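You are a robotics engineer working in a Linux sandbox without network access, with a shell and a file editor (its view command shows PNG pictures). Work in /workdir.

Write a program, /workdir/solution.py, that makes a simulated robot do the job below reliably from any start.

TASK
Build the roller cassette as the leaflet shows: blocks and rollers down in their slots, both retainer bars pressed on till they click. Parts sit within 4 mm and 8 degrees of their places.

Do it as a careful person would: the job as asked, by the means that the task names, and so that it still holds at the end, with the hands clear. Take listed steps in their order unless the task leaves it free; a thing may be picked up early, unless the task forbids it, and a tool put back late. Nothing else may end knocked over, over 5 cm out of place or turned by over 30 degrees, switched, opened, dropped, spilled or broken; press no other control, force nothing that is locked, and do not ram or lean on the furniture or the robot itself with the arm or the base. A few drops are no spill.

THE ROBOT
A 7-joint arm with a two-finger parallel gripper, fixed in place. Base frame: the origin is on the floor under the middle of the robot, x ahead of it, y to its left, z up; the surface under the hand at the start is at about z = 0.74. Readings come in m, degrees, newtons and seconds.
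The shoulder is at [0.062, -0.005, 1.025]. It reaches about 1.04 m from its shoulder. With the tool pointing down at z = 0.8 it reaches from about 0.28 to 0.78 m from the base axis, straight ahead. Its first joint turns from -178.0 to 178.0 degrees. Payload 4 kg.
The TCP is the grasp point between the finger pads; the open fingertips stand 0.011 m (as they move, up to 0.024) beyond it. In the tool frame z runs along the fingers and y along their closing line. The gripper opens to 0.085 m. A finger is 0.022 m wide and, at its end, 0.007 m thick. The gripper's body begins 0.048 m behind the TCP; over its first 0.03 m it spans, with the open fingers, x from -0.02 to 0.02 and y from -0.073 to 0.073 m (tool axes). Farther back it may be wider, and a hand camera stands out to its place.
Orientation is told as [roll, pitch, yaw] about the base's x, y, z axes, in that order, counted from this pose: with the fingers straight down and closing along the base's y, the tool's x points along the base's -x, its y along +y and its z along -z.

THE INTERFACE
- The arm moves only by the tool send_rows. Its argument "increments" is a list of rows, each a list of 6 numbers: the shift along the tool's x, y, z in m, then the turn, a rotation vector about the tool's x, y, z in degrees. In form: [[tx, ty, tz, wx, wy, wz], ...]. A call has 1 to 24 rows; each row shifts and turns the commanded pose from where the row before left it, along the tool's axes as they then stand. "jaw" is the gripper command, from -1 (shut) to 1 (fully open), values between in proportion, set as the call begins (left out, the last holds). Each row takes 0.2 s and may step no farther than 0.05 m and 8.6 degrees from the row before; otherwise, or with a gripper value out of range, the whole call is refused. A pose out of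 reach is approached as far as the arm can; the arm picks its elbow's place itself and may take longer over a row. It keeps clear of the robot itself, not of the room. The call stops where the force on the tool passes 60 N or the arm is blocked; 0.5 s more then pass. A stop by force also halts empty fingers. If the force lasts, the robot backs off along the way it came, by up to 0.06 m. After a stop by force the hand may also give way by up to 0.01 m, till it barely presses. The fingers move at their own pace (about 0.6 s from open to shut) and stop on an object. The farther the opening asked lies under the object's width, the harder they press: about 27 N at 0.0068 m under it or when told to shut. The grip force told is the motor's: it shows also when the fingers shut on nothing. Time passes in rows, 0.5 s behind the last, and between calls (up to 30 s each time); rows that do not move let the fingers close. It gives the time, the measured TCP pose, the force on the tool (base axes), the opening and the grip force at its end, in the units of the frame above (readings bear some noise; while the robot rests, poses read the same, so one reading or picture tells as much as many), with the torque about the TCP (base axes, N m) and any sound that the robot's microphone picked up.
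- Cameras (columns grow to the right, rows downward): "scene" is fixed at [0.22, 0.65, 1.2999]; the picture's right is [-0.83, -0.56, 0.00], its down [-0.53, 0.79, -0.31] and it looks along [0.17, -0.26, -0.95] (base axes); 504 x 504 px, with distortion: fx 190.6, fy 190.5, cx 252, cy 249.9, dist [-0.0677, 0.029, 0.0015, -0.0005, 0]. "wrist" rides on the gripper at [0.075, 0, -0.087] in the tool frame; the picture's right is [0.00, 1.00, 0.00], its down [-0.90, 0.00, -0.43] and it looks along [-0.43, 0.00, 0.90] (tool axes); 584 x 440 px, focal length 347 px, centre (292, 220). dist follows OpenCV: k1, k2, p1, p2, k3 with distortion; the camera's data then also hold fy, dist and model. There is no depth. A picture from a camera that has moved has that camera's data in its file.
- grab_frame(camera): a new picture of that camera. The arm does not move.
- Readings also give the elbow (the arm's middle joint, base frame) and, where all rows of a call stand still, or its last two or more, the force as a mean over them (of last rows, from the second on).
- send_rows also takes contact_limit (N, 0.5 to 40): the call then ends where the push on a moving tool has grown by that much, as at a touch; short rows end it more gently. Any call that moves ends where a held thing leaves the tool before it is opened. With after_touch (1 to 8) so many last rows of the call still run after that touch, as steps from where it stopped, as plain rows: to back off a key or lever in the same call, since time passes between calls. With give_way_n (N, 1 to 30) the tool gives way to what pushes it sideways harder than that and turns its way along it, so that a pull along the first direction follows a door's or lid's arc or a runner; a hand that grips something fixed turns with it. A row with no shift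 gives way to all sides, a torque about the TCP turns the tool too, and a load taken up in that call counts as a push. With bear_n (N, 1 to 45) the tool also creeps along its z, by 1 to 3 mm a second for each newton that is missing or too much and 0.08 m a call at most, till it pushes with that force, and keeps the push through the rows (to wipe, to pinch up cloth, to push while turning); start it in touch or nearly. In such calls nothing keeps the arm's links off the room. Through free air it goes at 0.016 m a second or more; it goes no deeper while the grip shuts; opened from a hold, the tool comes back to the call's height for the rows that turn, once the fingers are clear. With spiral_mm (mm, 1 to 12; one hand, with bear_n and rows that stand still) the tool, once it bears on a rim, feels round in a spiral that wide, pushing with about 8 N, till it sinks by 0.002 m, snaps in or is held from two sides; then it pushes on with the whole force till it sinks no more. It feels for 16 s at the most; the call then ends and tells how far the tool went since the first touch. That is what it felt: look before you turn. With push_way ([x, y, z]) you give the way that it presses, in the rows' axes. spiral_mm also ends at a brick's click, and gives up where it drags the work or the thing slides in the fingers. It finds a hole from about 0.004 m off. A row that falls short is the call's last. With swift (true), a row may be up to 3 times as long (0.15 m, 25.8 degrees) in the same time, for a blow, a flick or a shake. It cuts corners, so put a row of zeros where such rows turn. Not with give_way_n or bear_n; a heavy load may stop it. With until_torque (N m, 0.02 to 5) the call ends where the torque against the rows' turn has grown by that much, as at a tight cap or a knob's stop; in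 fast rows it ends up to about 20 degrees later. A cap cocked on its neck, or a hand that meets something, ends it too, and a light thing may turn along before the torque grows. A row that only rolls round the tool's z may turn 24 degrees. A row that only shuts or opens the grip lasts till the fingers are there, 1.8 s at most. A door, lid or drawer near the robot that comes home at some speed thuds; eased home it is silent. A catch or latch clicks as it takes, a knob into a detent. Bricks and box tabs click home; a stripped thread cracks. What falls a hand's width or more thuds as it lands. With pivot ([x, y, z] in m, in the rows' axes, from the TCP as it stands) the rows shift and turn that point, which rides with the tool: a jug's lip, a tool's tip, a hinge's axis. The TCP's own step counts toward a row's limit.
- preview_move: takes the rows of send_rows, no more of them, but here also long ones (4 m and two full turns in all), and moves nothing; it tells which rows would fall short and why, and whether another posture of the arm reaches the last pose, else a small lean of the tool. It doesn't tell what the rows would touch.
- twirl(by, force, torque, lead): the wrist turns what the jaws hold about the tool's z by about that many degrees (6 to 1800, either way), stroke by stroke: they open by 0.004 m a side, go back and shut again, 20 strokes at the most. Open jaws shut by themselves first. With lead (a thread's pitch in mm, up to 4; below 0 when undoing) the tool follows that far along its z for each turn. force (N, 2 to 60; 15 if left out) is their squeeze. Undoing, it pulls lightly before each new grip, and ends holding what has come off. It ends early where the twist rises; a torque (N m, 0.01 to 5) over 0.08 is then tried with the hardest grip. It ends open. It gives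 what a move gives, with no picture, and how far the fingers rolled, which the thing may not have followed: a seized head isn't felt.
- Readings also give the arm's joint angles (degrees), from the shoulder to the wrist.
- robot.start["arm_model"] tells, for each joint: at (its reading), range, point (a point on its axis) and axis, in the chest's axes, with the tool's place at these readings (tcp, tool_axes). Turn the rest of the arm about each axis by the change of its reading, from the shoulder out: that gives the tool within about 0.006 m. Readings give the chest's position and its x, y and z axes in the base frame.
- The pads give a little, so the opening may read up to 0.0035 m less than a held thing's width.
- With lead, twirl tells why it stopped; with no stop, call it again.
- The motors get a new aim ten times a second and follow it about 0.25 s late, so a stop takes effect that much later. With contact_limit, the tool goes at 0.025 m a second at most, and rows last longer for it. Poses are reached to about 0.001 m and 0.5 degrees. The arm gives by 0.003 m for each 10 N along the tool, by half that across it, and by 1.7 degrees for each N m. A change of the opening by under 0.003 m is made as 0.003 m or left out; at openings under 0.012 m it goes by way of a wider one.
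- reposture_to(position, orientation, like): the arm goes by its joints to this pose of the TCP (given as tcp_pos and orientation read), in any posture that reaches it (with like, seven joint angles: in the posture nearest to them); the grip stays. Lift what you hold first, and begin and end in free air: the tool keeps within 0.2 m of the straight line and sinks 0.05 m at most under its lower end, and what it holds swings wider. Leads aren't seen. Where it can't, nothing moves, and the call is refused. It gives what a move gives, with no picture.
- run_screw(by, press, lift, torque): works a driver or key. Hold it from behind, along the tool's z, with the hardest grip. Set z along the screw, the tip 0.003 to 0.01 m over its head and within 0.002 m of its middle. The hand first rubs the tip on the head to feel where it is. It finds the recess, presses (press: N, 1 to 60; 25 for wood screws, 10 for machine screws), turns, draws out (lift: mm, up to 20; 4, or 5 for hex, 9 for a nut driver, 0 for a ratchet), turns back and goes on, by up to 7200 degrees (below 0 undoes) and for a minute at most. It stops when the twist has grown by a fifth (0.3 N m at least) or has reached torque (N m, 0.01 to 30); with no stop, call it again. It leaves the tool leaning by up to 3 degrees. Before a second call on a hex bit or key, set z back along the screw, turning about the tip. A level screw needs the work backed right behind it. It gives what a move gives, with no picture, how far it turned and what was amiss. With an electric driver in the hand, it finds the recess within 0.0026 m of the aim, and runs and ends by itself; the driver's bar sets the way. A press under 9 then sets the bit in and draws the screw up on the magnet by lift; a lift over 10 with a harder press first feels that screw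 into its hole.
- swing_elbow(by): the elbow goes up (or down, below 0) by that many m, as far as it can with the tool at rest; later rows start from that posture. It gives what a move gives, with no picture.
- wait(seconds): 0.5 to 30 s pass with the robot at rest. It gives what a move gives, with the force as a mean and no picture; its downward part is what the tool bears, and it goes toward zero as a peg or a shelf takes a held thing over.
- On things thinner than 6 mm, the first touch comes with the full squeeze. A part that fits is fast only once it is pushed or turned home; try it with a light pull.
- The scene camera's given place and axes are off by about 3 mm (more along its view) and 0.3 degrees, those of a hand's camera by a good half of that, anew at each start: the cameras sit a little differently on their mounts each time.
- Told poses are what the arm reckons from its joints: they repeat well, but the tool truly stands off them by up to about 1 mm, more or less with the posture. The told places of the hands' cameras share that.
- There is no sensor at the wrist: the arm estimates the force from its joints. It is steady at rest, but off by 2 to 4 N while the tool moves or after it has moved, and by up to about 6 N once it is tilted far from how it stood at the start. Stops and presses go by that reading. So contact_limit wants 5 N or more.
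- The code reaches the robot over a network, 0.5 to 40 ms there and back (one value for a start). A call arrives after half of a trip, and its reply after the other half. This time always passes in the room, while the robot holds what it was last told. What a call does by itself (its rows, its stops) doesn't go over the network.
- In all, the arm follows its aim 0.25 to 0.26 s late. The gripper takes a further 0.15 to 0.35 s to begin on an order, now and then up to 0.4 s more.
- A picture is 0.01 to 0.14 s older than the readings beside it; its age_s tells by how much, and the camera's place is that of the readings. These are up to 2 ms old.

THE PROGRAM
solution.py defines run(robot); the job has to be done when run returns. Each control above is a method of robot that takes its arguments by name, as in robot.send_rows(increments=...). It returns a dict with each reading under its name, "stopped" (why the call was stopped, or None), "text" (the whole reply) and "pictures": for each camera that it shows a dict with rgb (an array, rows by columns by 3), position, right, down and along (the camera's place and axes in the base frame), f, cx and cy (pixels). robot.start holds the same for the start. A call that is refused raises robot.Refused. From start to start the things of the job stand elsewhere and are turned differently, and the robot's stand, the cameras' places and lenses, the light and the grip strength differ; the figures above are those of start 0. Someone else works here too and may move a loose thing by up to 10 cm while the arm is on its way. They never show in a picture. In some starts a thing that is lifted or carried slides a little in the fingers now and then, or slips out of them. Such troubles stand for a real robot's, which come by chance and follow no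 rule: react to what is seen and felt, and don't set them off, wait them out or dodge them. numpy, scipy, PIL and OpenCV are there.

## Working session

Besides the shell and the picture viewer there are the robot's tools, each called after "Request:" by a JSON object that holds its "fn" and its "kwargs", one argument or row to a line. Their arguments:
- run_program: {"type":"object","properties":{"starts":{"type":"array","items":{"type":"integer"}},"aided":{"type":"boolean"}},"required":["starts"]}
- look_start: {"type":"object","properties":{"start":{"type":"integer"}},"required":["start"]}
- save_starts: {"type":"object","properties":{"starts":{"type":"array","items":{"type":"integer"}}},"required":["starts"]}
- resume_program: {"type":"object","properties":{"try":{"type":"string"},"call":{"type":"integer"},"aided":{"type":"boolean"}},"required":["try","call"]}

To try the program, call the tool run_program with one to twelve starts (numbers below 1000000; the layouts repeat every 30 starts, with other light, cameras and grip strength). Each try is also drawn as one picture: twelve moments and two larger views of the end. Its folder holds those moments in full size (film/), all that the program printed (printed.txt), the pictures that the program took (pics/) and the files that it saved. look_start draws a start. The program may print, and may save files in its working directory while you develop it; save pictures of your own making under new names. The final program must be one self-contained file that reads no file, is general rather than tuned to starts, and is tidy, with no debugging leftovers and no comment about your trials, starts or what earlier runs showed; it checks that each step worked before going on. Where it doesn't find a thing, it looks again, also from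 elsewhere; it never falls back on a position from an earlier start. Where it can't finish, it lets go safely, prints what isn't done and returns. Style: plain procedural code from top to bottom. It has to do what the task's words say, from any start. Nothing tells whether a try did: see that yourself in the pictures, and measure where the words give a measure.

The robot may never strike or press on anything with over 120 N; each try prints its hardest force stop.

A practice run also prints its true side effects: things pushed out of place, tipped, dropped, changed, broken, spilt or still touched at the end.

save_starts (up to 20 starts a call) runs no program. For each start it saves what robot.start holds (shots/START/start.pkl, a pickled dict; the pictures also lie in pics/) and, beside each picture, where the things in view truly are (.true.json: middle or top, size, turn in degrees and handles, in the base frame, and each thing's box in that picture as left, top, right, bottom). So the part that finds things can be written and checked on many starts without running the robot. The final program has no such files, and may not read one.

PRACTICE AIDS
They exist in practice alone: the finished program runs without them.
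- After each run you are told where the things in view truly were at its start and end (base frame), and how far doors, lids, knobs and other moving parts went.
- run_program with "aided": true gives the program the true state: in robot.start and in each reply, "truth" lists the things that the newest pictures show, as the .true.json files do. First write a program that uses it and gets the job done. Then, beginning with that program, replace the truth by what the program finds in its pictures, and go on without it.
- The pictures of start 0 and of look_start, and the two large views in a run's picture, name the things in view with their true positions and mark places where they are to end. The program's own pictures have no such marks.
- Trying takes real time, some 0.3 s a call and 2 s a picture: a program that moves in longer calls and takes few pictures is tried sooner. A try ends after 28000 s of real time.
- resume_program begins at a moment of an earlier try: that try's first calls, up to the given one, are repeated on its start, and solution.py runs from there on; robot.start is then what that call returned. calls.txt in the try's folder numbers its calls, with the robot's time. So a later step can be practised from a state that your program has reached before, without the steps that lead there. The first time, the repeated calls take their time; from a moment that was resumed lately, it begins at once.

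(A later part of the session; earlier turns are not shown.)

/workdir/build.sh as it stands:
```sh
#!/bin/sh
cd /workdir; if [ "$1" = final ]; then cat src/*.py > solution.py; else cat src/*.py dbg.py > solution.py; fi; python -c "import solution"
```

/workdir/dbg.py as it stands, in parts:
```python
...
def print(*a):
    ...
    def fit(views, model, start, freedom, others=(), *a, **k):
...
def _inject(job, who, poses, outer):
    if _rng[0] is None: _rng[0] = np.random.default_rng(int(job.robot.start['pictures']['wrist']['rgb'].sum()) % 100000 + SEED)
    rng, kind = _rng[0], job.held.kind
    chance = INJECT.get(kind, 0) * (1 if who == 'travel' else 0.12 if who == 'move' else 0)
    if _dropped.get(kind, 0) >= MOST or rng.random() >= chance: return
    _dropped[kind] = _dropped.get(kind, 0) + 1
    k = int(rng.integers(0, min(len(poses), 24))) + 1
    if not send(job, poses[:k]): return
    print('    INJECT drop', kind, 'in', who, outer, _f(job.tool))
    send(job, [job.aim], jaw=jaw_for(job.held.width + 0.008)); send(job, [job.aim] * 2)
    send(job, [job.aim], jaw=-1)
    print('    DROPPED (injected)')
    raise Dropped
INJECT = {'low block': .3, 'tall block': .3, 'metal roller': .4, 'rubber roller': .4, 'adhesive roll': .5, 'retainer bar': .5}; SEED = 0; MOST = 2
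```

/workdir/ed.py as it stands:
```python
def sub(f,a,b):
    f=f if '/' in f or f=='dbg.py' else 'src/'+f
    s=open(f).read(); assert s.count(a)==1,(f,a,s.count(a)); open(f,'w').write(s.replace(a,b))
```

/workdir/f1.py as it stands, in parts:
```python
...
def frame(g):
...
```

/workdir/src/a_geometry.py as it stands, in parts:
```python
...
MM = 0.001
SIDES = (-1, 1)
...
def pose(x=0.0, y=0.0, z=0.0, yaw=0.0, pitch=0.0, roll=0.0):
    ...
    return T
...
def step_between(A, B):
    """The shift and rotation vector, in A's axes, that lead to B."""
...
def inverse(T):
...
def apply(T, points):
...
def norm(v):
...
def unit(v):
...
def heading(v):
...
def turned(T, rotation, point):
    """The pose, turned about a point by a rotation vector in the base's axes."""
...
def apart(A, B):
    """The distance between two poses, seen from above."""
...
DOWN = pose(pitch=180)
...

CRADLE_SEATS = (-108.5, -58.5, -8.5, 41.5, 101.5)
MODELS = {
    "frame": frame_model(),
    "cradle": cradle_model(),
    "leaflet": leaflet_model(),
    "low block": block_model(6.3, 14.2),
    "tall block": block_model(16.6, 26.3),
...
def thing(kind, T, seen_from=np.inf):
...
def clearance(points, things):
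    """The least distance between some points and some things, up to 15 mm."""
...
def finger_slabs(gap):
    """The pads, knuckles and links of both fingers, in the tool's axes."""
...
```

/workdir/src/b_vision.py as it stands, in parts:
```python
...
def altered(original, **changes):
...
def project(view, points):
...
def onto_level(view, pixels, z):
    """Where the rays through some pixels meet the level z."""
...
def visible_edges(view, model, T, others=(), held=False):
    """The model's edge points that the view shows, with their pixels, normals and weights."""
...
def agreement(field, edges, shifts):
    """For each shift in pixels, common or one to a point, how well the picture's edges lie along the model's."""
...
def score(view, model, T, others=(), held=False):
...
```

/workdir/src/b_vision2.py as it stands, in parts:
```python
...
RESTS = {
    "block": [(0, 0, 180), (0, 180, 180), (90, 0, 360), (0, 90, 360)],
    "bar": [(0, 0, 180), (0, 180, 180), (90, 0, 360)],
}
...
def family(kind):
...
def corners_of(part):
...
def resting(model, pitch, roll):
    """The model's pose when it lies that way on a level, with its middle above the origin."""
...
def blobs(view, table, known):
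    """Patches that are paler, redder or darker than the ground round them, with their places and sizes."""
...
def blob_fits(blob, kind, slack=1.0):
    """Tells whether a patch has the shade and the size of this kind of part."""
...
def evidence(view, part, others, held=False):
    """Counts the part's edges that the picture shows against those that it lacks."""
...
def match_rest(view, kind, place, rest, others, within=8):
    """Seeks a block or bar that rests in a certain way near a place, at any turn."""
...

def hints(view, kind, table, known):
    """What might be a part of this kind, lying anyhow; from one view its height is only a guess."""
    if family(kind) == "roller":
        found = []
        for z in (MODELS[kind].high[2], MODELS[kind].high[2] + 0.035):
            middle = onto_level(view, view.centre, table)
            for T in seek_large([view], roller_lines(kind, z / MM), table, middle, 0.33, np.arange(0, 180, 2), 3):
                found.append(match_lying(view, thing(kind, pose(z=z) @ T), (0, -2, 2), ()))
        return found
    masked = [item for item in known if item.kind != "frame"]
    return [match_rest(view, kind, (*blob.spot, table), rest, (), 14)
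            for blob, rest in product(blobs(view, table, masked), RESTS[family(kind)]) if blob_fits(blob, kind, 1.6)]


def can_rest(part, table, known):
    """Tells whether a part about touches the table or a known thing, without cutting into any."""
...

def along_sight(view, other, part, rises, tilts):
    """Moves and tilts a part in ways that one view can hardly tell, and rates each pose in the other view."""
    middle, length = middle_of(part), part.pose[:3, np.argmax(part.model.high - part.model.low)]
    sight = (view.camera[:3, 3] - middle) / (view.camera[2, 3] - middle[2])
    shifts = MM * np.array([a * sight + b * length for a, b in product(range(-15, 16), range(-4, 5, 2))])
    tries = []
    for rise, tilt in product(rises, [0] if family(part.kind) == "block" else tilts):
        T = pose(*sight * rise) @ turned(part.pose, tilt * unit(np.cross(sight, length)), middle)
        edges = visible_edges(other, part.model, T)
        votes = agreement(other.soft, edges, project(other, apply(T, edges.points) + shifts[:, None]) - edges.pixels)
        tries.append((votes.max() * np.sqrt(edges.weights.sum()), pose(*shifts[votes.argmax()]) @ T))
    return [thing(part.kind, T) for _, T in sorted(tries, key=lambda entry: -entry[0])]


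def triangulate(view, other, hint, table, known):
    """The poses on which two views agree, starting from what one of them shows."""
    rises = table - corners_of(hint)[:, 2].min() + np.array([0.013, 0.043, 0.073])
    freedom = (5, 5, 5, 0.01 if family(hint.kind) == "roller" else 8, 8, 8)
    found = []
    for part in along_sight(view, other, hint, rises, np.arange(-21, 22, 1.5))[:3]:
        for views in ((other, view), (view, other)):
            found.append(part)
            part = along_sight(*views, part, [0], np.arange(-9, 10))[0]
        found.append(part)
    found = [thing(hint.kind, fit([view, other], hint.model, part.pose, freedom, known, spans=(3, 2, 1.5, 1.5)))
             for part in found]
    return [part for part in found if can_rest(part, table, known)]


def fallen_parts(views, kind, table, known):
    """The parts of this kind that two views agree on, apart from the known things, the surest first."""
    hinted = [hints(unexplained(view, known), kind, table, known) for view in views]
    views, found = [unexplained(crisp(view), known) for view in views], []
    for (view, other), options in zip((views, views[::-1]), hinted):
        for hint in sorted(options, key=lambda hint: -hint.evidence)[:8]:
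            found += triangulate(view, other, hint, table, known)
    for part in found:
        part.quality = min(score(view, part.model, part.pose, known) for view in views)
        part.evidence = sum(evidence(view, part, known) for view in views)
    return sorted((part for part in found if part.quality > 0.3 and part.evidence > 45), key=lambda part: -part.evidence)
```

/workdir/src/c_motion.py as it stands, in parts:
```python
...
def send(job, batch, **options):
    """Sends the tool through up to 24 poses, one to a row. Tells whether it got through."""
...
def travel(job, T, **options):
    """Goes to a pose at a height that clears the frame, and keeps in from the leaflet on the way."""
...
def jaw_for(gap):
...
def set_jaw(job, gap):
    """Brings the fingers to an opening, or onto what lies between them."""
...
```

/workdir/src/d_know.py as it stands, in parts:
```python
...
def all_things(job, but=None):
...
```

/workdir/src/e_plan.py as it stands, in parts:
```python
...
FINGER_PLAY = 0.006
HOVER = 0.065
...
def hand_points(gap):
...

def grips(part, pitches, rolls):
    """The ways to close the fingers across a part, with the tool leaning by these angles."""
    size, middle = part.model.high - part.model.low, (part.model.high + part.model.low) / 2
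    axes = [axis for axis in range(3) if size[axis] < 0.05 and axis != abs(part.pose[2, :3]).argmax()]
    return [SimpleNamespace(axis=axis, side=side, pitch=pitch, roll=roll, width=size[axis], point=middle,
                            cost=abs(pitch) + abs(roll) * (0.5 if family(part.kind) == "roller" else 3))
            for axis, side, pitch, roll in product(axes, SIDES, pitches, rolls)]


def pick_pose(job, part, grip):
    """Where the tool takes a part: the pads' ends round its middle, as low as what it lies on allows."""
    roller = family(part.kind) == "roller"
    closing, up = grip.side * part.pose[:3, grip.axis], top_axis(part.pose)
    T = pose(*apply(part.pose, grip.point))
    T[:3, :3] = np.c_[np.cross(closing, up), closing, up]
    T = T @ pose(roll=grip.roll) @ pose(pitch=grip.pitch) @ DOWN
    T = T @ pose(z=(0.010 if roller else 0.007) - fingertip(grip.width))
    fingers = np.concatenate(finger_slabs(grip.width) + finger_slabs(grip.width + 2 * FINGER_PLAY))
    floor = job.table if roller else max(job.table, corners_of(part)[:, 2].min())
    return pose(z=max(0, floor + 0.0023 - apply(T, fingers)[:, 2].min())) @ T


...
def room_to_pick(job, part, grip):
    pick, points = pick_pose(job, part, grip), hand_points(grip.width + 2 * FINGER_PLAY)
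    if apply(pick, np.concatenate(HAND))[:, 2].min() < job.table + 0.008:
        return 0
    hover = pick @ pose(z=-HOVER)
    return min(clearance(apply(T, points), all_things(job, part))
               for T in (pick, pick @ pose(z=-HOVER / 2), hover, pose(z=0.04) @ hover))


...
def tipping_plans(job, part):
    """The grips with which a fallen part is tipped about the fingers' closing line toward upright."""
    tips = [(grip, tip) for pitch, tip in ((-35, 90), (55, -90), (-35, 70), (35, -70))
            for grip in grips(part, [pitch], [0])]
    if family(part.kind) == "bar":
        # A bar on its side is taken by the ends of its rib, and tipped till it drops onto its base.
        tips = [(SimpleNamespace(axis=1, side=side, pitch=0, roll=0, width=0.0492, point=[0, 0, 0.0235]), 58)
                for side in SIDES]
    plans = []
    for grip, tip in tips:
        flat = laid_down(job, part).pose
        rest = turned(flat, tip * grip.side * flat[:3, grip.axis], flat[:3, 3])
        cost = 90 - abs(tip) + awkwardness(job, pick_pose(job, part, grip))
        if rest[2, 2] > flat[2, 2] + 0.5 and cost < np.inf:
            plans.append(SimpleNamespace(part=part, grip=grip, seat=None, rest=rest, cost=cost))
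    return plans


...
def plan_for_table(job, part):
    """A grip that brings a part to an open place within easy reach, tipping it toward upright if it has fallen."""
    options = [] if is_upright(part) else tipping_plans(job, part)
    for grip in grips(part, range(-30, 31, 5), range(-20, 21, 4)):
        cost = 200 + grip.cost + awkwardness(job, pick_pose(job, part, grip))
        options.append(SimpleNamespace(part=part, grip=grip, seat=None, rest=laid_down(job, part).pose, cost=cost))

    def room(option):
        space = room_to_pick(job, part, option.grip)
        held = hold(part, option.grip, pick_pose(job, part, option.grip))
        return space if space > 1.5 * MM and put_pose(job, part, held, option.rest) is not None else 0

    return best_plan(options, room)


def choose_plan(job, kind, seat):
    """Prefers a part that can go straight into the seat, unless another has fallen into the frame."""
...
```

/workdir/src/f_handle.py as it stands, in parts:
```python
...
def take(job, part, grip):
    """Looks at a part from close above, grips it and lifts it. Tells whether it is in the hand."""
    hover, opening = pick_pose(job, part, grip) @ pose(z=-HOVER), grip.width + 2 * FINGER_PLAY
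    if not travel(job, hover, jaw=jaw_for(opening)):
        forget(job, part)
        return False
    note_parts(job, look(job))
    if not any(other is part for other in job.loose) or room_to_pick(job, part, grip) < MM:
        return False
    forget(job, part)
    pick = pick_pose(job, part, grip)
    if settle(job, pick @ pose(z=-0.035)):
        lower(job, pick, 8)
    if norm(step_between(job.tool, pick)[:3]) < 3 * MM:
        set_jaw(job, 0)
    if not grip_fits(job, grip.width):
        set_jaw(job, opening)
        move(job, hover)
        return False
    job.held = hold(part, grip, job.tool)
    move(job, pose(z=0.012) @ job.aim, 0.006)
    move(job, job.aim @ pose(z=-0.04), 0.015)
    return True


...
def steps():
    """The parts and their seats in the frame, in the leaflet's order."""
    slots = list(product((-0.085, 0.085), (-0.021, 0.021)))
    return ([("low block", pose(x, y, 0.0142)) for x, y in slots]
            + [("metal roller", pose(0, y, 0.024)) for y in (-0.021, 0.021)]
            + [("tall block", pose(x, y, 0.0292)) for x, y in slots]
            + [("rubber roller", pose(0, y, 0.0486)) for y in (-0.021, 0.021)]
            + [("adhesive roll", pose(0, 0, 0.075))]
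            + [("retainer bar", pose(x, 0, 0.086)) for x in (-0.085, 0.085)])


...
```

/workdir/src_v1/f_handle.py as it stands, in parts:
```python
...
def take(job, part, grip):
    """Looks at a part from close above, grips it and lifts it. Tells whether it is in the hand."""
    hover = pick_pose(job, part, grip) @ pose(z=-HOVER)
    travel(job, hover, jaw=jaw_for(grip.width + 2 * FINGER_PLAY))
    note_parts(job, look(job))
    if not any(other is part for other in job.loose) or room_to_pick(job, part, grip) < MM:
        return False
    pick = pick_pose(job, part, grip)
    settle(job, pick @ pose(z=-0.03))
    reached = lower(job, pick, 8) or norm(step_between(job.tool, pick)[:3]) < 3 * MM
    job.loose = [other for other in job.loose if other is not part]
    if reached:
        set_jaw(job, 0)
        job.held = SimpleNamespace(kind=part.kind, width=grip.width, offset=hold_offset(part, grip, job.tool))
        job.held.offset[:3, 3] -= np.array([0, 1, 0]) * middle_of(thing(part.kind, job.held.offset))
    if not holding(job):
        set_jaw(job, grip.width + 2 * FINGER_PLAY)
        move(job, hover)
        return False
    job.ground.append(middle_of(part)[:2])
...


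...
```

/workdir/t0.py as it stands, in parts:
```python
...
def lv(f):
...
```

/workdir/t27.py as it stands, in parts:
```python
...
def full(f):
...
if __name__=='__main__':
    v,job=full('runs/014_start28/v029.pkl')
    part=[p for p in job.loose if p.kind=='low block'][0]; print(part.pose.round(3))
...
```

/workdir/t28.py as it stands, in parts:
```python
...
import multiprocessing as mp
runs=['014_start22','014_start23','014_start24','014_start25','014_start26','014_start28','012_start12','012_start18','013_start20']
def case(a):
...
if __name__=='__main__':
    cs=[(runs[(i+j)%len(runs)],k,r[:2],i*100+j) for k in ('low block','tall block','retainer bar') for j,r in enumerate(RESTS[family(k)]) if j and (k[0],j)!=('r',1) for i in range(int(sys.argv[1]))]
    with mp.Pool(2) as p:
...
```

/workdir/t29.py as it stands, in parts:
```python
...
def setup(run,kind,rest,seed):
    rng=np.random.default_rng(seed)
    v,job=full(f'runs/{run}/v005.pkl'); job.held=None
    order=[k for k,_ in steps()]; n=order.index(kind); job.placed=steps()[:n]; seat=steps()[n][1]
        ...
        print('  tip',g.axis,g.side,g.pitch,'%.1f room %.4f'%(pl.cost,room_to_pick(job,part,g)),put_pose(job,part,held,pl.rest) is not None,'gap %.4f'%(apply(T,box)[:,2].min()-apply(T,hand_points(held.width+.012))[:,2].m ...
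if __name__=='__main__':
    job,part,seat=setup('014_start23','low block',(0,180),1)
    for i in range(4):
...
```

```bash
cd /workdir; cat > t30.py <<'EOF'
# offline: can a block lying in or beside the frame be taken?
from t27 import *
import multiprocessing as mp
runs=['014_start22','014_start23','014_start24','014_start25','014_start26','014_start28','012_start12','012_start18','013_start20']
def case(a):
    run,kind,seed=a; rng=np.random.default_rng(seed)
    v,job=full(f'runs/{run}/v005.pkl'); job.held=None
    order=[k for k,_ in steps()]; n=order.index(kind); job.placed=steps()[:n]; seat=steps()[n][1]
    job.loose=[p for p in job.loose if order.index(p.kind)>n]
    while True:
        x,y=rng.uniform(-.135,.135),rng.uniform(-.085,.085); rest=RESTS['block'][rng.integers(4)][:2]
        on=abs(x)<.11 and abs(y)<.06
        part=thing(kind,job.frame.pose@pose(x,y,.0095 if on else 0,rng.uniform(0,360))@resting(MODELS[kind],*rest))
        if clearance(apply(part.pose,part.model.skin),all_things(job))>0.0002: break
    job.loose.append(part); t=time.time()
    pl=choose_plan(job,kind,seat)
    return run[4:],kind[:3],rest,'(%.0f %.0f)'%(x*1e3,y*1e3),'yaw%.0f'%heading((inverse(job.frame.pose)@part.pose)[:3,0 if rest[0]==0 else 2]),'NONE' if pl is None else 'a%dp%dr%d'%(pl.grip.axis,pl.grip.pitch,pl.grip.roll),'%.0fs'%(time.time()-t)
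if __name__=='__main__':
    cs=[(runs[i%len(runs)],k,i) for k in ('low block','tall block') for i in range(int(sys.argv[1]))]
    with mp.Pool(2) as p:
        for r in p.imap(case,cs): print(*r,flush=True)
EOF
export OMP_NUM_THREADS=1 OPENBLAS_NUM_THREADS=1; timeout 550 python t30.py 40 > tmp/t30.txt; wc -l tmp/t30.txt; grep NONE tmp/t30.txt | head -40
python - <<'EOF'
from t29 import *
job,part,seat=setup('014_start25','low block',(90,0),102)
print(step_between(job.frame.pose,part.pose), step_between(job.cradle.pose,part.pose), sorted((round(apart(p.pose,part.pose),3),p.kind) for p in job.loose)[:3])
EOF
```

```text
80 tmp/t30.txt
start24 low (0, 180) (-64 -34) yaw33 NONE 53s
start26 tal (0, 90) (-36 -51) yaw-125 NONE 39s
start22 tal (0, 0) (-62 44) yaw-29 NONE 45s
start23 tal (90, 0) (56 -52) yaw-106 NONE 42s
start25 tal (0, 0) (21 50) yaw54 NONE 30s
[ 1.45578306e-01  8.53750464e-02  9.40000000e-03 -8.30181648e+01
  5.92345963e+01  8.30181648e+01] [ 1.58656636e-01 -7.67862015e-02  9.40000000e-03  6.13151321e+01
  7.40237303e+01 -6.13151321e+01] [(np.float64(0.0), 'low block'), (np.float64(0.038), 'tall block'), (np.float64(0.156), 'tall block')]
```

```bash
cd /workdir; cat > e1.py <<'EOF'
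from ed import sub
sub('e_plan.py','''def grips(part, pitches, rolls):
    """The ways to close the fingers across a part, with the tool leaning by these angles."""
    size, middle = part.model.high - part.model.low, (part.model.high + part.model.low) / 2
    axes = [axis for axis in range(3) if size[axis] < 0.05 and axis != abs(part.pose[2, :3]).argmax()]
    return [SimpleNamespace(axis=axis, side=side, pitch=pitch, roll=roll, width=size[axis], point=middle,
                            cost=abs(pitch) + abs(roll) * (0.5 if family(part.kind) == "roller" else 3))
            for axis, side, pitch, roll in product(axes, SIDES, pitches, rolls)]
''','''def grips(part, pitches, rolls=(0,), yaws=(0,), shifts=(0,), play=FINGER_PLAY):
    """The ways to close the fingers across a part, with the tool leaning, askew and some mm off its middle."""
    size, middle = part.model.high - part.model.low, (part.model.high + part.model.low) / 2
    level = [axis for axis in range(3) if axis != abs(part.pose[2, :3]).argmax()]
    return [SimpleNamespace(axis=axis, side=side, pitch=pitch, roll=roll, yaw=yaw, width=size[axis],
                            opening=size[axis] + 2 * play + 0.35 * MM * abs(yaw),
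                            point=middle + shift * MM * np.eye(3)[along],
                            cost=abs(pitch) + abs(roll) * (0.5 if family(part.kind) == "roller" else 3)
                            + 2 * abs(yaw) + 4 * abs(shift))
            for (axis, along), side, pitch, roll, yaw, shift
            in product((level, level[::-1]), SIDES, pitches, rolls, yaws, shifts) if size[axis] < 0.05]
''')
sub('e_plan.py','''    T = T @ pose(roll=grip.roll) @ pose(pitch=grip.pitch) @ DOWN''','''    T = T @ pose(yaw=grip.yaw, roll=grip.roll) @ pose(pitch=grip.pitch) @ DOWN''')
sub('e_plan.py','''finger_slabs(grip.width + 2 * FINGER_PLAY))
    floor''','''finger_slabs(grip.opening))
    floor''')
sub('e_plan.py','''hand_points(grip.width + 2 * FINGER_PLAY)
''','''hand_points(grip.opening)
''')
sub('e_plan.py','''            for grip in grips(part, [pitch], [0])]''','''            for grip in grips(part, [pitch])]''')
sub('e_plan.py','''        tips = [(SimpleNamespace(axis=1, side=side, pitch=0, roll=0, width=0.0492, point=[0, 0, 0.0235]), 58)
                for side in SIDES]''','''        tips = [(altered(grip, axis=1, width=0.0492, opening=0.0612, point=[0, 0, 0.0235]), 58)
                for grip in grips(part, [0])]''')
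sub('e_plan.py','''    for grip in grips(part, range(-30, 31, 5), range(-20, 21, 4)):
''','''    askew = (0, -20, 20) if family(part.kind) == "block" else (0,)
    for grip in grips(part, range(-30, 31, 10), range(-16, 17, 8), askew, (0, -6, 6), play=0.003):
''')
sub('f_handle.py','''    hover, opening = pick_pose(job, part, grip) @ pose(z=-HOVER), grip.width + 2 * FINGER_PLAY
    if not travel(job, hover, jaw=jaw_for(opening)):''','''    hover = pick_pose(job, part, grip) @ pose(z=-HOVER)
    if not travel(job, hover, jaw=jaw_for(grip.opening)):''')
sub('f_handle.py','''        set_jaw(job, opening)''','''        set_jaw(job, grip.opening)''')
EOF
python e1.py; sed -i "s/'a%dp%dr%d'%(pl.grip.axis,pl.grip.pitch,pl.grip.roll)/'a%dp%dr%dy%d c%d'%(pl.grip.axis,pl.grip.pitch,pl.grip.roll,pl.grip.yaw,pl.grip.cost)/" t30.py
export OMP_NUM_THREADS=1 OPENBLAS_NUM_THREADS=1; timeout 550 python t30.py 70 > tmp/t30.txt; wc -l tmp/t30.txt; grep NONE tmp/t30.txt | head -40; grep -v "y0 " tmp/t30.txt | head -20;  grep -v " [0-9]s" tmp/t30.txt | head -20
python - <<'EOF'
from t29 import *
job,part,seat=setup('014_start25','low block',(90,0),102)
print(choose_plan(job,part.kind,seat).grip)
EOF
```

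```text
140 tmp/t30.txt
start22 tal (0, 0) (-62 44) yaw-29 NONE 78s
start26 tal (0, 180) (-64 -46) yaw-106 NONE 108s
start24 low (0, 180) (-64 -34) yaw33 a1p20r0y-20 c84 35s
start26 low (0, 180) (62 33) yaw21 a1p-10r0y-20 c50 8s
start12 low (0, 0) (63 -13) yaw-33 a1p20r0y20 c84 26s
start20 low (0, 90) (-132 37) yaw-24 a2p0r0y20 c40 7s
start26 tal (0, 90) (-36 -51) yaw-125 a2p0r16y20 c88 29s
start22 tal (0, 0) (-62 44) yaw-29 NONE 78s
start25 tal (0, 0) (21 50) yaw54 a1p0r-8y20 c88 38s
start26 tal (0, 180) (-64 -46) yaw-106 NONE 108s
start24 low (0, 180) (-64 -34) yaw33 a1p20r0y-20 c84 35s
start23 low (0, 90) (123 -50) yaw54 a0p-20r8y0 c44 13s
start24 low (90, 0) (-100 -0) yaw10 a1p-30r0y0 c54 15s
start28 low (0, 180) (52 24) yaw41 a0p-30r0y0 c54 10s
start18 low (90, 0) (41 -78) yaw-58 a1p0r-16y0 c48 18s
start12 low (0, 0) (63 -13) yaw-33 a1p20r0y20 c84 26s
start24 tal (0, 90) (-100 76) yaw133 a2p10r8y0 c34 10s
start22 tal (0, 180) (127 11) yaw-128 a0p-20r8y0 c44 12s
start25 tal (90, 0) (35 82) yaw152 a2p-30r0y0 c30 12s
start26 tal (0, 90) (-36 -51) yaw-125 a2p0r16y20 c88 29s
start22 tal (0, 0) (-62 44) yaw-29 NONE 78s
start23 tal (90, 0) (56 -52) yaw-106 a1p20r0y0 c44 16s
start25 tal (0, 0) (21 50) yaw54 a1p0r-8y20 c88 38s
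start26 tal (0, 180) (-64 -46) yaw-106 NONE 108s
namespace(axis=1, side=1, pitch=0, roll=0, yaw=-20, width=np.float64(0.026000000000000002), opening=np.float64(0.039), point=array([0.    , 0.    , 0.0071]), cost=40)
```

```bash
cd /workdir; cat t17.py t18.py; python - <<'EOF'
from t13 import *
for f,k in (('runs/014_start24/v009.pkl','low'),('runs/014_start25/v041.pkl','tall')):
    v=lv(f); T=v.d['truth']; T=T['things'] if isinstance(T,dict) else T
    for t in T:
        if k in t['name'] and t['centre'][2]>.79: print(t, apply(inverse(v.d['frame']),t['centre']))
EOF
```

```text
from t13 import *
def tr(v):
    T=v.d['truth']; return T['things'] if isinstance(T,dict) else T
def cases():
    for f in sorted(glob.glob('runs/01[3-9]*/log.txt')+glob.glob('runs/02*/log.txt')):
        L=open(f).read().split('\n'); kind=None
        for i,l in enumerate(L):
            if l.startswith(' SEARCH ') and 'done' not in l: kind=' '.join(l.split()[1:3])
            if 'note_fallen' in l:
                ns=[int(x.split()[1][1:]) for x in L[max(0,i-8):i] if 'look_round' in x][-2:]
                yield f.split('/')[1],ns,kind
if __name__=='__main__':
  for run,n in (('013_start19',29),('013_start21',27)):
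    V=[lv(f'runs/{run}/v{k:03d}.pkl') for k in (n,n+1)]; job=mkjob(V[1]); known=all_things(job); kind='metal roller'
    U=[unexplained(v,known) for v in V]
    for t in tr(V[0]):
        if t['name']==kind and clearance(np.array([t['centre']]),job.loose+assembled(job))>0:
            print(t)
            for sg in (-1,1):
                p=thing(kind,pose(*t['centre'],t['yaw'],sg*t['tilt']))
                F=thing(kind,fit(U,p.model,p.pose,(5,5,5,.01,8,8),known,spans=(3,2,1.5,1.5)))
                print('  true',[round(score(u,p.model,p.pose,known),2) for u in U],'fitted',xy(F.pose),[round(score(u,p.model,F.pose,known),2) for u in U],sum(evidence(u,F,known) for u in U))
    ims=[]
    for u,o in (U,U[::-1]):
        hs=sorted(hints(u,kind,job.table,known),key=lambda h:-h.evidence)
        for h in hs[:3]:
            print('  hint',xy(h.pose),'%.2f %.0f'%(h.quality,h.evidence),'|',*['%s %.0f;'%(xy(p.pose),sum(evidence(u,p,known) for u in U)) for p in triangulate(u,o,h,job.table,known)])
        ims.append(draw(u,hs[:1],s=1))
    save('m'+run[-2:],np.hstack(ims))
from t17 import *
import multiprocessing as mp
def one(c):
    run,ns,kind=c; t0=time.time()
    V=[lv(f'runs/{run}/v{k:03d}.pkl') for k in ns]; job=mkjob(V[1]); known=all_things(job)
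    if not V[0].d['truth']: return ''
    T=[t for v in V for t in tr(v) if t['name'].split()[0]==kind.split()[0] and min([norm(middle_of(p)-t['centre']) for p in job.loose+assembled(job)])>.006]
    F=fallen_parts(V,kind,job.table,known); out=[]
    for p in F:
        if any(norm(middle_of(p)-middle_of(q))<.003 for q in out): continue
        out.append(p)
    s=''
    for p in out[:3]:
        e=min([norm(middle_of(p)-t['centre']) for t in T] or [9])
        s+=' | e%.0f q%.2f ev%.0f up%.1f'%(e*1e3,p.quality,p.evidence,p.pose[2,2])
    return '%s %d %s n%d z%s %.0fs%s'%(run,ns[0],kind[:3],len(T),T[0]['centre'][2] if T else '',time.time()-t0,s)
if __name__=='__main__':
    C=[c for c in cases() if all(a in c[2]+c[0] for a in sys.argv[1:])]
    with mp.Pool(2) as P:
        for r in P.imap(one,C): print(r,flush=True)
{'name': 'low bearing block', 'centre': [0.523, 0.313, 0.827], 'size': [0.019, 0.026, 0.015], 'yaw': -39.0, 'tilt': 26, 'foot_top_z': [0.815, 0.84]} [-0.08517572 -0.02215055  0.0885    ]
{'name': 'tall bearing block', 'centre': [0.501, 0.378, 0.831], 'size': [0.019, 0.026, 0.027], 'yaw': 138.0, 'tilt': 53, 'foot_top_z': [0.812, 0.849]} [-0.0850223   0.01788759  0.0925    ]
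```

```bash
cd /workdir; cat > e1.py <<'EOF'
from ed import sub
sub('b_vision2.py','''def along_sight(view, other, part, rises, tilts):
''','''def best_shifted(views, kind, poses, shifts):
    """Parts at these poses, each with the shift in space that the views favour most; the best first."""
    tries = []
    for T in poses:
        votes = 0
        for view in views:
            edges = visible_edges(view, MODELS[kind], T)
            moved = project(view, apply(T, edges.points) + shifts[:, None]) - edges.pixels
            votes = votes + agreement(view.soft, edges, moved) * np.sqrt(edges.weights.sum())
        tries.append((votes.max(), pose(*shifts[votes.argmax()]) @ T))
    return [thing(kind, T) for _, T in sorted(tries, key=lambda entry: -entry[0])]


def along_sight(view, other, part, rises, tilts):
''')
sub('b_vision2.py','''    tries = []
    for rise, tilt in product(rises, [0] if family(part.kind) == "block" else tilts):
        T = pose(*sight * rise) @ turned(part.pose, tilt * unit(np.cross(sight, length)), middle)
        edges = visible_edges(other, part.model, T)
        votes = agreement(other.soft, edges, project(other, apply(T, edges.points) + shifts[:, None]) - edges.pixels)
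        tries.append((votes.max() * np.sqrt(edges.weights.sum()), pose(*shifts[votes.argmax()]) @ T))
    return [thing(part.kind, T) for _, T in sorted(tries, key=lambda entry: -entry[0])]
''','''    poses = [pose(*sight * rise) @ turned(part.pose, tilt * unit(np.cross(sight, length)), middle)
             for rise, tilt in product(rises, [0] if family(part.kind) == "block" else tilts)]
    return best_shifted([other], part.kind, poses, shifts)
''')
sub('b_vision2.py','''def triangulate(view, other, hint, table, known):
    """The poses on which two views agree, starting from what one of them shows."""
    rises = table - corners_of(hint)[:, 2].min() + np.array([0.013, 0.043, 0.073])
    freedom = (5, 5, 5, 0.01 if family(hint.kind) == "roller" else 8, 8, 8)
''','''def triangulate(view, other, hint, table):
    """The poses on which two views roughly agree, starting from what one of them shows."""
    rises = table - corners_of(hint)[:, 2].min() + np.array([0.013, 0.043, 0.073])
''')
sub('b_vision2.py','''        found.append(part)
    found = [thing(hint.kind, fit([view, other], hint.model, part.pose, freedom, known, spans=(3, 2, 1.5, 1.5)))
             for part in found]
    return [part for part in found if can_rest(part, table, known)]
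''','''        found.append(part)
    return found


def caught_blocks(views, kind, frame):
    """Blocks as they might have been caught on the way into the frame's slots, rolled by any angle."""
    shifts = MM * np.array(list(product([0], np.arange(-9, 10, 1.5), np.arange(-30, 16, 1.5)))) @ frame.pose[:3, :3].T
    found = []
    for x, y in SLOTS:
        poses = [frame.pose @ pose(x, y, 0.09, roll=roll) @ pose(z=-MODELS[kind].high[2] / 2) for roll in range(0, 360, 10)]
        found += best_shifted(views, kind, poses, shifts)[:3]
    return found


def crossings(views, patches, table):
    """The points in space where the sight lines through the patches of two views meet."""
    levels, points = table + MM * np.arange(5, 110)[:, None], []
    for pair in product(*patches):
        a, b = (onto_level(view, project(view, [*patch.spot, table + 0.013]), levels) for view, patch in zip(views, pair))
        if norm(a - b).min() < 0.008:
            points.append((a + b)[norm(a - b).argmin()] / 2)
    return points


def leaning_blocks(views, kind, point):
    """Blocks as they might lie about a point, turned anyhow."""
    blurred = [altered(view, soft=cv2.GaussianBlur(view.field, (0, 0), 1.8)) for view in views]
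    poses = [pose(*point, yaw, slope) @ pose(z=-MODELS[kind].high[2] / 2, yaw=spin) for slope in range(9, 180, 18)
             for yaw in np.linspace(0, 360, int(20 * np.sin(np.radians(slope))) + 1, endpoint=False)
             for spin in range(0, 180, 18)]
    return best_shifted(blurred, kind, poses, MM * np.array(list(product((-4, -2, 0, 2, 4), repeat=3))))[:20]
''')
sub('b_vision2.py','''def hints(view, kind, table, known):''','''def patches_like(view, kind, table, known):
    """The patches that might be a block or bar, also in front of the frame."""
    masked = [item for item in known if item.kind != "frame"]
    return [blob for blob in blobs(view, table, masked) if blob_fits(blob, kind, 1.6)]


def hints(view, kind, table, known):''')
sub('b_vision2.py','''    masked = [item for item in known if item.kind != "frame"]
    return [match_rest(view, kind, (*blob.spot, table), rest, (), 14)
            for blob, rest in product(blobs(view, table, masked), RESTS[family(kind)]) if blob_fits(blob, kind, 1.6)]
''','''    return [match_rest(view, kind, (*blob.spot, table), rest, (), 14)
            for blob, rest in product(patches_like(view, kind, table, known), RESTS[family(kind)])]
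''')
sub('b_vision2.py','''            found += triangulate(view, other, hint, table, known)
    for part in found:
        part.quality = min(score(view, part.model, part.pose, known) for view in views)
        part.evidence = sum(evidence(view, part, known) for view in views)
    return sorted((part for part in found if part.quality > 0.3 and part.evidence > 45), key=lambda part: -part.evidence)
''','''            found += triangulate(view, other, hint, table)
    if family(kind) == "block":
        found += caught_blocks(views, kind, known[0])
        for point in crossings(views, [patches_like(view, kind, table, known) for view in views], table):
            if clearance(point[None], known) < 0.015:
                found += leaning_blocks(views, kind, point)
    freedom = (5, 5, 5, 0.01 if family(kind) == "roller" else 8, 8, 8)
    for part in found:
        part.pose = fit(views, part.model, part.pose, freedom, known, spans=(3, 3, 2, 1.5, 1.5))
        part.quality = min(score(view, part.model, part.pose, known) for view in views)
        part.evidence = sum(evidence(view, part, known) for view in views)
    found = [part for part in found if part.quality > 0.3 and part.evidence > 45 and can_rest(part, table, known)]
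    return sorted(found, key=lambda part: -part.evidence)
''')
sub('a_geometry.py','''CRADLE_SEATS = (''','''SLOTS = list(product((-0.085, 0.085), (-0.021, 0.021)))
CRADLE_SEATS = (''')
sub('f_handle.py','''    slots = list(product((-0.085, 0.085), (-0.021, 0.021)))
    return ([("low block", pose(x, y, 0.0142)) for x, y in slots]''','''    return ([("low block", pose(x, y, 0.0142)) for x, y in SLOTS]''')
sub('f_handle.py','''0.0292)) for x, y in slots]''','''0.0292)) for x, y in SLOTS]''')
EOF
python e1.py; export OMP_NUM_THREADS=1 OPENBLAS_NUM_THREADS=1; timeout 570 python t18.py 014_start25 tall | head -8; 
```

```text
014_start25 41 tal n2 z0.831 23s | e1 q0.45 ev156 up0.6
014_start25 43 tal n2 z0.831 30s | e1 q0.45 ev116 up0.6
014_start25 45 tal n2 z0.831 7s | e1 q0.43 ev51 up0.6
014_start25 47 tal n2 z0.831 30s | e240 q0.34 ev48 up-0.1 | e243 q0.34 ev48 up0.2
014_start25 49 tal n2 z0.831 15s | e1 q0.47 ev96 up0.6
014_start25 51 tal n2 z0.831 12s | e1 q0.50 ev95 up0.6
014_start25 53 tal n2 z0.831 3s
014_start25 55 tal n2 z0.831 8s | e2 q0.46 ev64 up0.6Traceback (most recent call last):
  File "/workdir/t18.py", line 20, in <module>
    for r in P.imap(one,C): print(r,flush=True)
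                            ~~~~~^^^^^^^^^^^^^^
BrokenPipeError: [Errno 32] Broken pipe
Exception ignored on flushing sys.stdout:
BrokenPipeError: [Errno 32] Broken pipe
```

```bash
cd /workdir; export OMP_NUM_THREADS=1 OPENBLAS_NUM_THREADS=1; python t18.py block > tmp/t18.txt 2>&1; wc -l tmp/t18.txt; cut -c1-150 tmp/t18.txt | sed 's/_start/ /' | head -90
```

```text
Still running in the background as job /tmp/bash_jobs.1000/c7f479c38798 (pid 5490).
```

```bash
cd /workdir; cut -c1-140 tmp/t18.txt | sed 's/_start/ /' | head -90
```

```text
013 17 8 low n2 z0.747 22s | e1 q0.60 ev132 up1.0
013 17 41 tal n2 z0.753 63s | e0 q0.56 ev119 up1.0
013 19 14 low n2 z0.747 17s | e1 q0.59 ev121 up1.0
013 20 46 tal n2 z0.753 12s | e1 q0.52 ev128 up1.0
013 20 57 tal n2 z0.753 25s | e1 q0.52 ev116 up1.0
013 20 60 tal n2 z0.753 12s | e1 q0.65 ev137 up-0.0
013 21 8 low n2 z0.747 73s | e1 q0.48 ev65 up1.0
014 22 6 low n2 z0.747 35s | e1 q0.60 ev137 up1.0
014 22 13 low n2 z0.747 30s | e1 q0.57 ev126 up1.0
014 22 44 tal n2 z0.753 33s | e1 q0.64 ev181 up1.0
014 22 47 tal n2 z0.753 49s | e1 q0.63 ev127 up-1.0
014 23 18 low n2 z0.747 13s | e2 q0.59 ev120 up1.0
014 24 9 low n2 z0.827 80s | e2 q0.64 ev199 up0.9
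014 24 11 low n2 z0.827 35s | e1 q0.34 ev72 up0.9
014 24 13 low n2 z0.827 25s | e2 q0.47 ev95 up0.9
014 24 15 low n2 z0.827 50s | e1 q0.49 ev93 up0.9
014 24 17 low n2 z0.827 11s
014 24 19 low n2 z0.827 28s
014 24 21 low n2 z0.827 19s | e2 q0.33 ev53 up0.9
014 24 23 low n2 z0.827 38s
014 24 25 low n2 z0.827 42s | e2 q0.48 ev102 up0.9
014 24 27 low n2 z0.827 38s | e2 q0.37 ev86 up0.9 | e6 q0.34 ev61 up1.0
014 25 6 low n2 z0.747 14s | e1 q0.54 ev129 up1.0
014 25 41 tal n2 z0.831 16s | e1 q0.45 ev156 up0.6
014 25 43 tal n2 z0.831 23s | e1 q0.45 ev116 up0.6
014 25 45 tal n2 z0.831 6s | e1 q0.43 ev51 up0.6
014 25 47 tal n2 z0.831 27s | e240 q0.34 ev48 up-0.1 | e243 q0.34 ev48 up0.2
014 25 49 tal n2 z0.831 15s | e1 q0.47 ev96 up0.6
014 25 51 tal n2 z0.831 7s | e1 q0.50 ev95 up0.6
014 25 53 tal n2 z0.831 2s
014 25 55 tal n2 z0.831 5s | e2 q0.46 ev64 up0.6
014 25 57 tal n2 z0.831 2s
014 25 59 tal n2 z0.831 4s
014 25 61 tal n2 z0.831 12s | e1 q0.43 ev76 up0.6
014 25 63 tal n2 z0.831 11s
014 25 65 tal n2 z0.831 19s | e2 q0.34 ev66 up0.6
014 25 67 tal n2 z0.831 9s | e1 q0.53 ev78 up0.6
014 25 69 tal n2 z0.831 7s
014 25 71 tal n2 z0.831 12s
014 25 73 tal n2 z0.831 13s | e1 q0.31 ev52 up0.6
014 25 75 tal n2 z0.831 6s
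014 25 77 tal n2 z0.831 5s
014 26 12 low n2 z0.747 13s | e2 q0.64 ev140 up1.0
014 26 15 low n2 z0.747 15s | e2 q0.61 ev135 up1.0
014 28 5 low n0 z 41s
014 28 10 low n2 z0.747 69s | e1 q0.63 ev126 up1.0
014 28 13 low n2 z0.749 59s | e1 q0.42 ev69 up0.0
```

```bash
cd /workdir; cat > e1.py <<'EOF'
from ed import sub
sub('b_vision2.py','part.evidence > 45 and','part.evidence > 52 and')
sub('dbg.py','''    k = int(rng.integers(0, min(len(poses), 24))) + 1
    if not send(job, poses[:k]): return
''','''    k = int(rng.integers(0, len(poses))) + 1
    near = [i + 1 for i, T in enumerate(poses) if (abs(apply(inverse(job.frame.pose), T[:3, 3])[:2]) < [.135, .085]).all()]
    if near and rng.random() < .6: k = near[int(rng.integers(0, len(near)))]
    for a in range(0, k, 24):
        if not send(job, poses[a:min(k, a + 24)]): return
''')
sub('dbg.py',"INJECT = {'low block': .3, 'tall block': .3, 'metal roller': .4, 'rubber roller': .4, 'adhesive roll': .5, 'retainer bar': .5}; SEED = 0; MOST = 2",
"INJECT = {'low block': .4, 'tall block': .4, 'metal roller': .3, 'rubber roller': .3, 'adhesive roll': .4, 'retainer bar': .5}; SEED = 0; MOST = 2")
EOF
python e1.py; ./build.sh; rm -f log.txt; df -h /workdir | tail -1; du -sh runs
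```

```text
/dev/vda        252G  3.9G   78G   5% /
2.5G	runs
```

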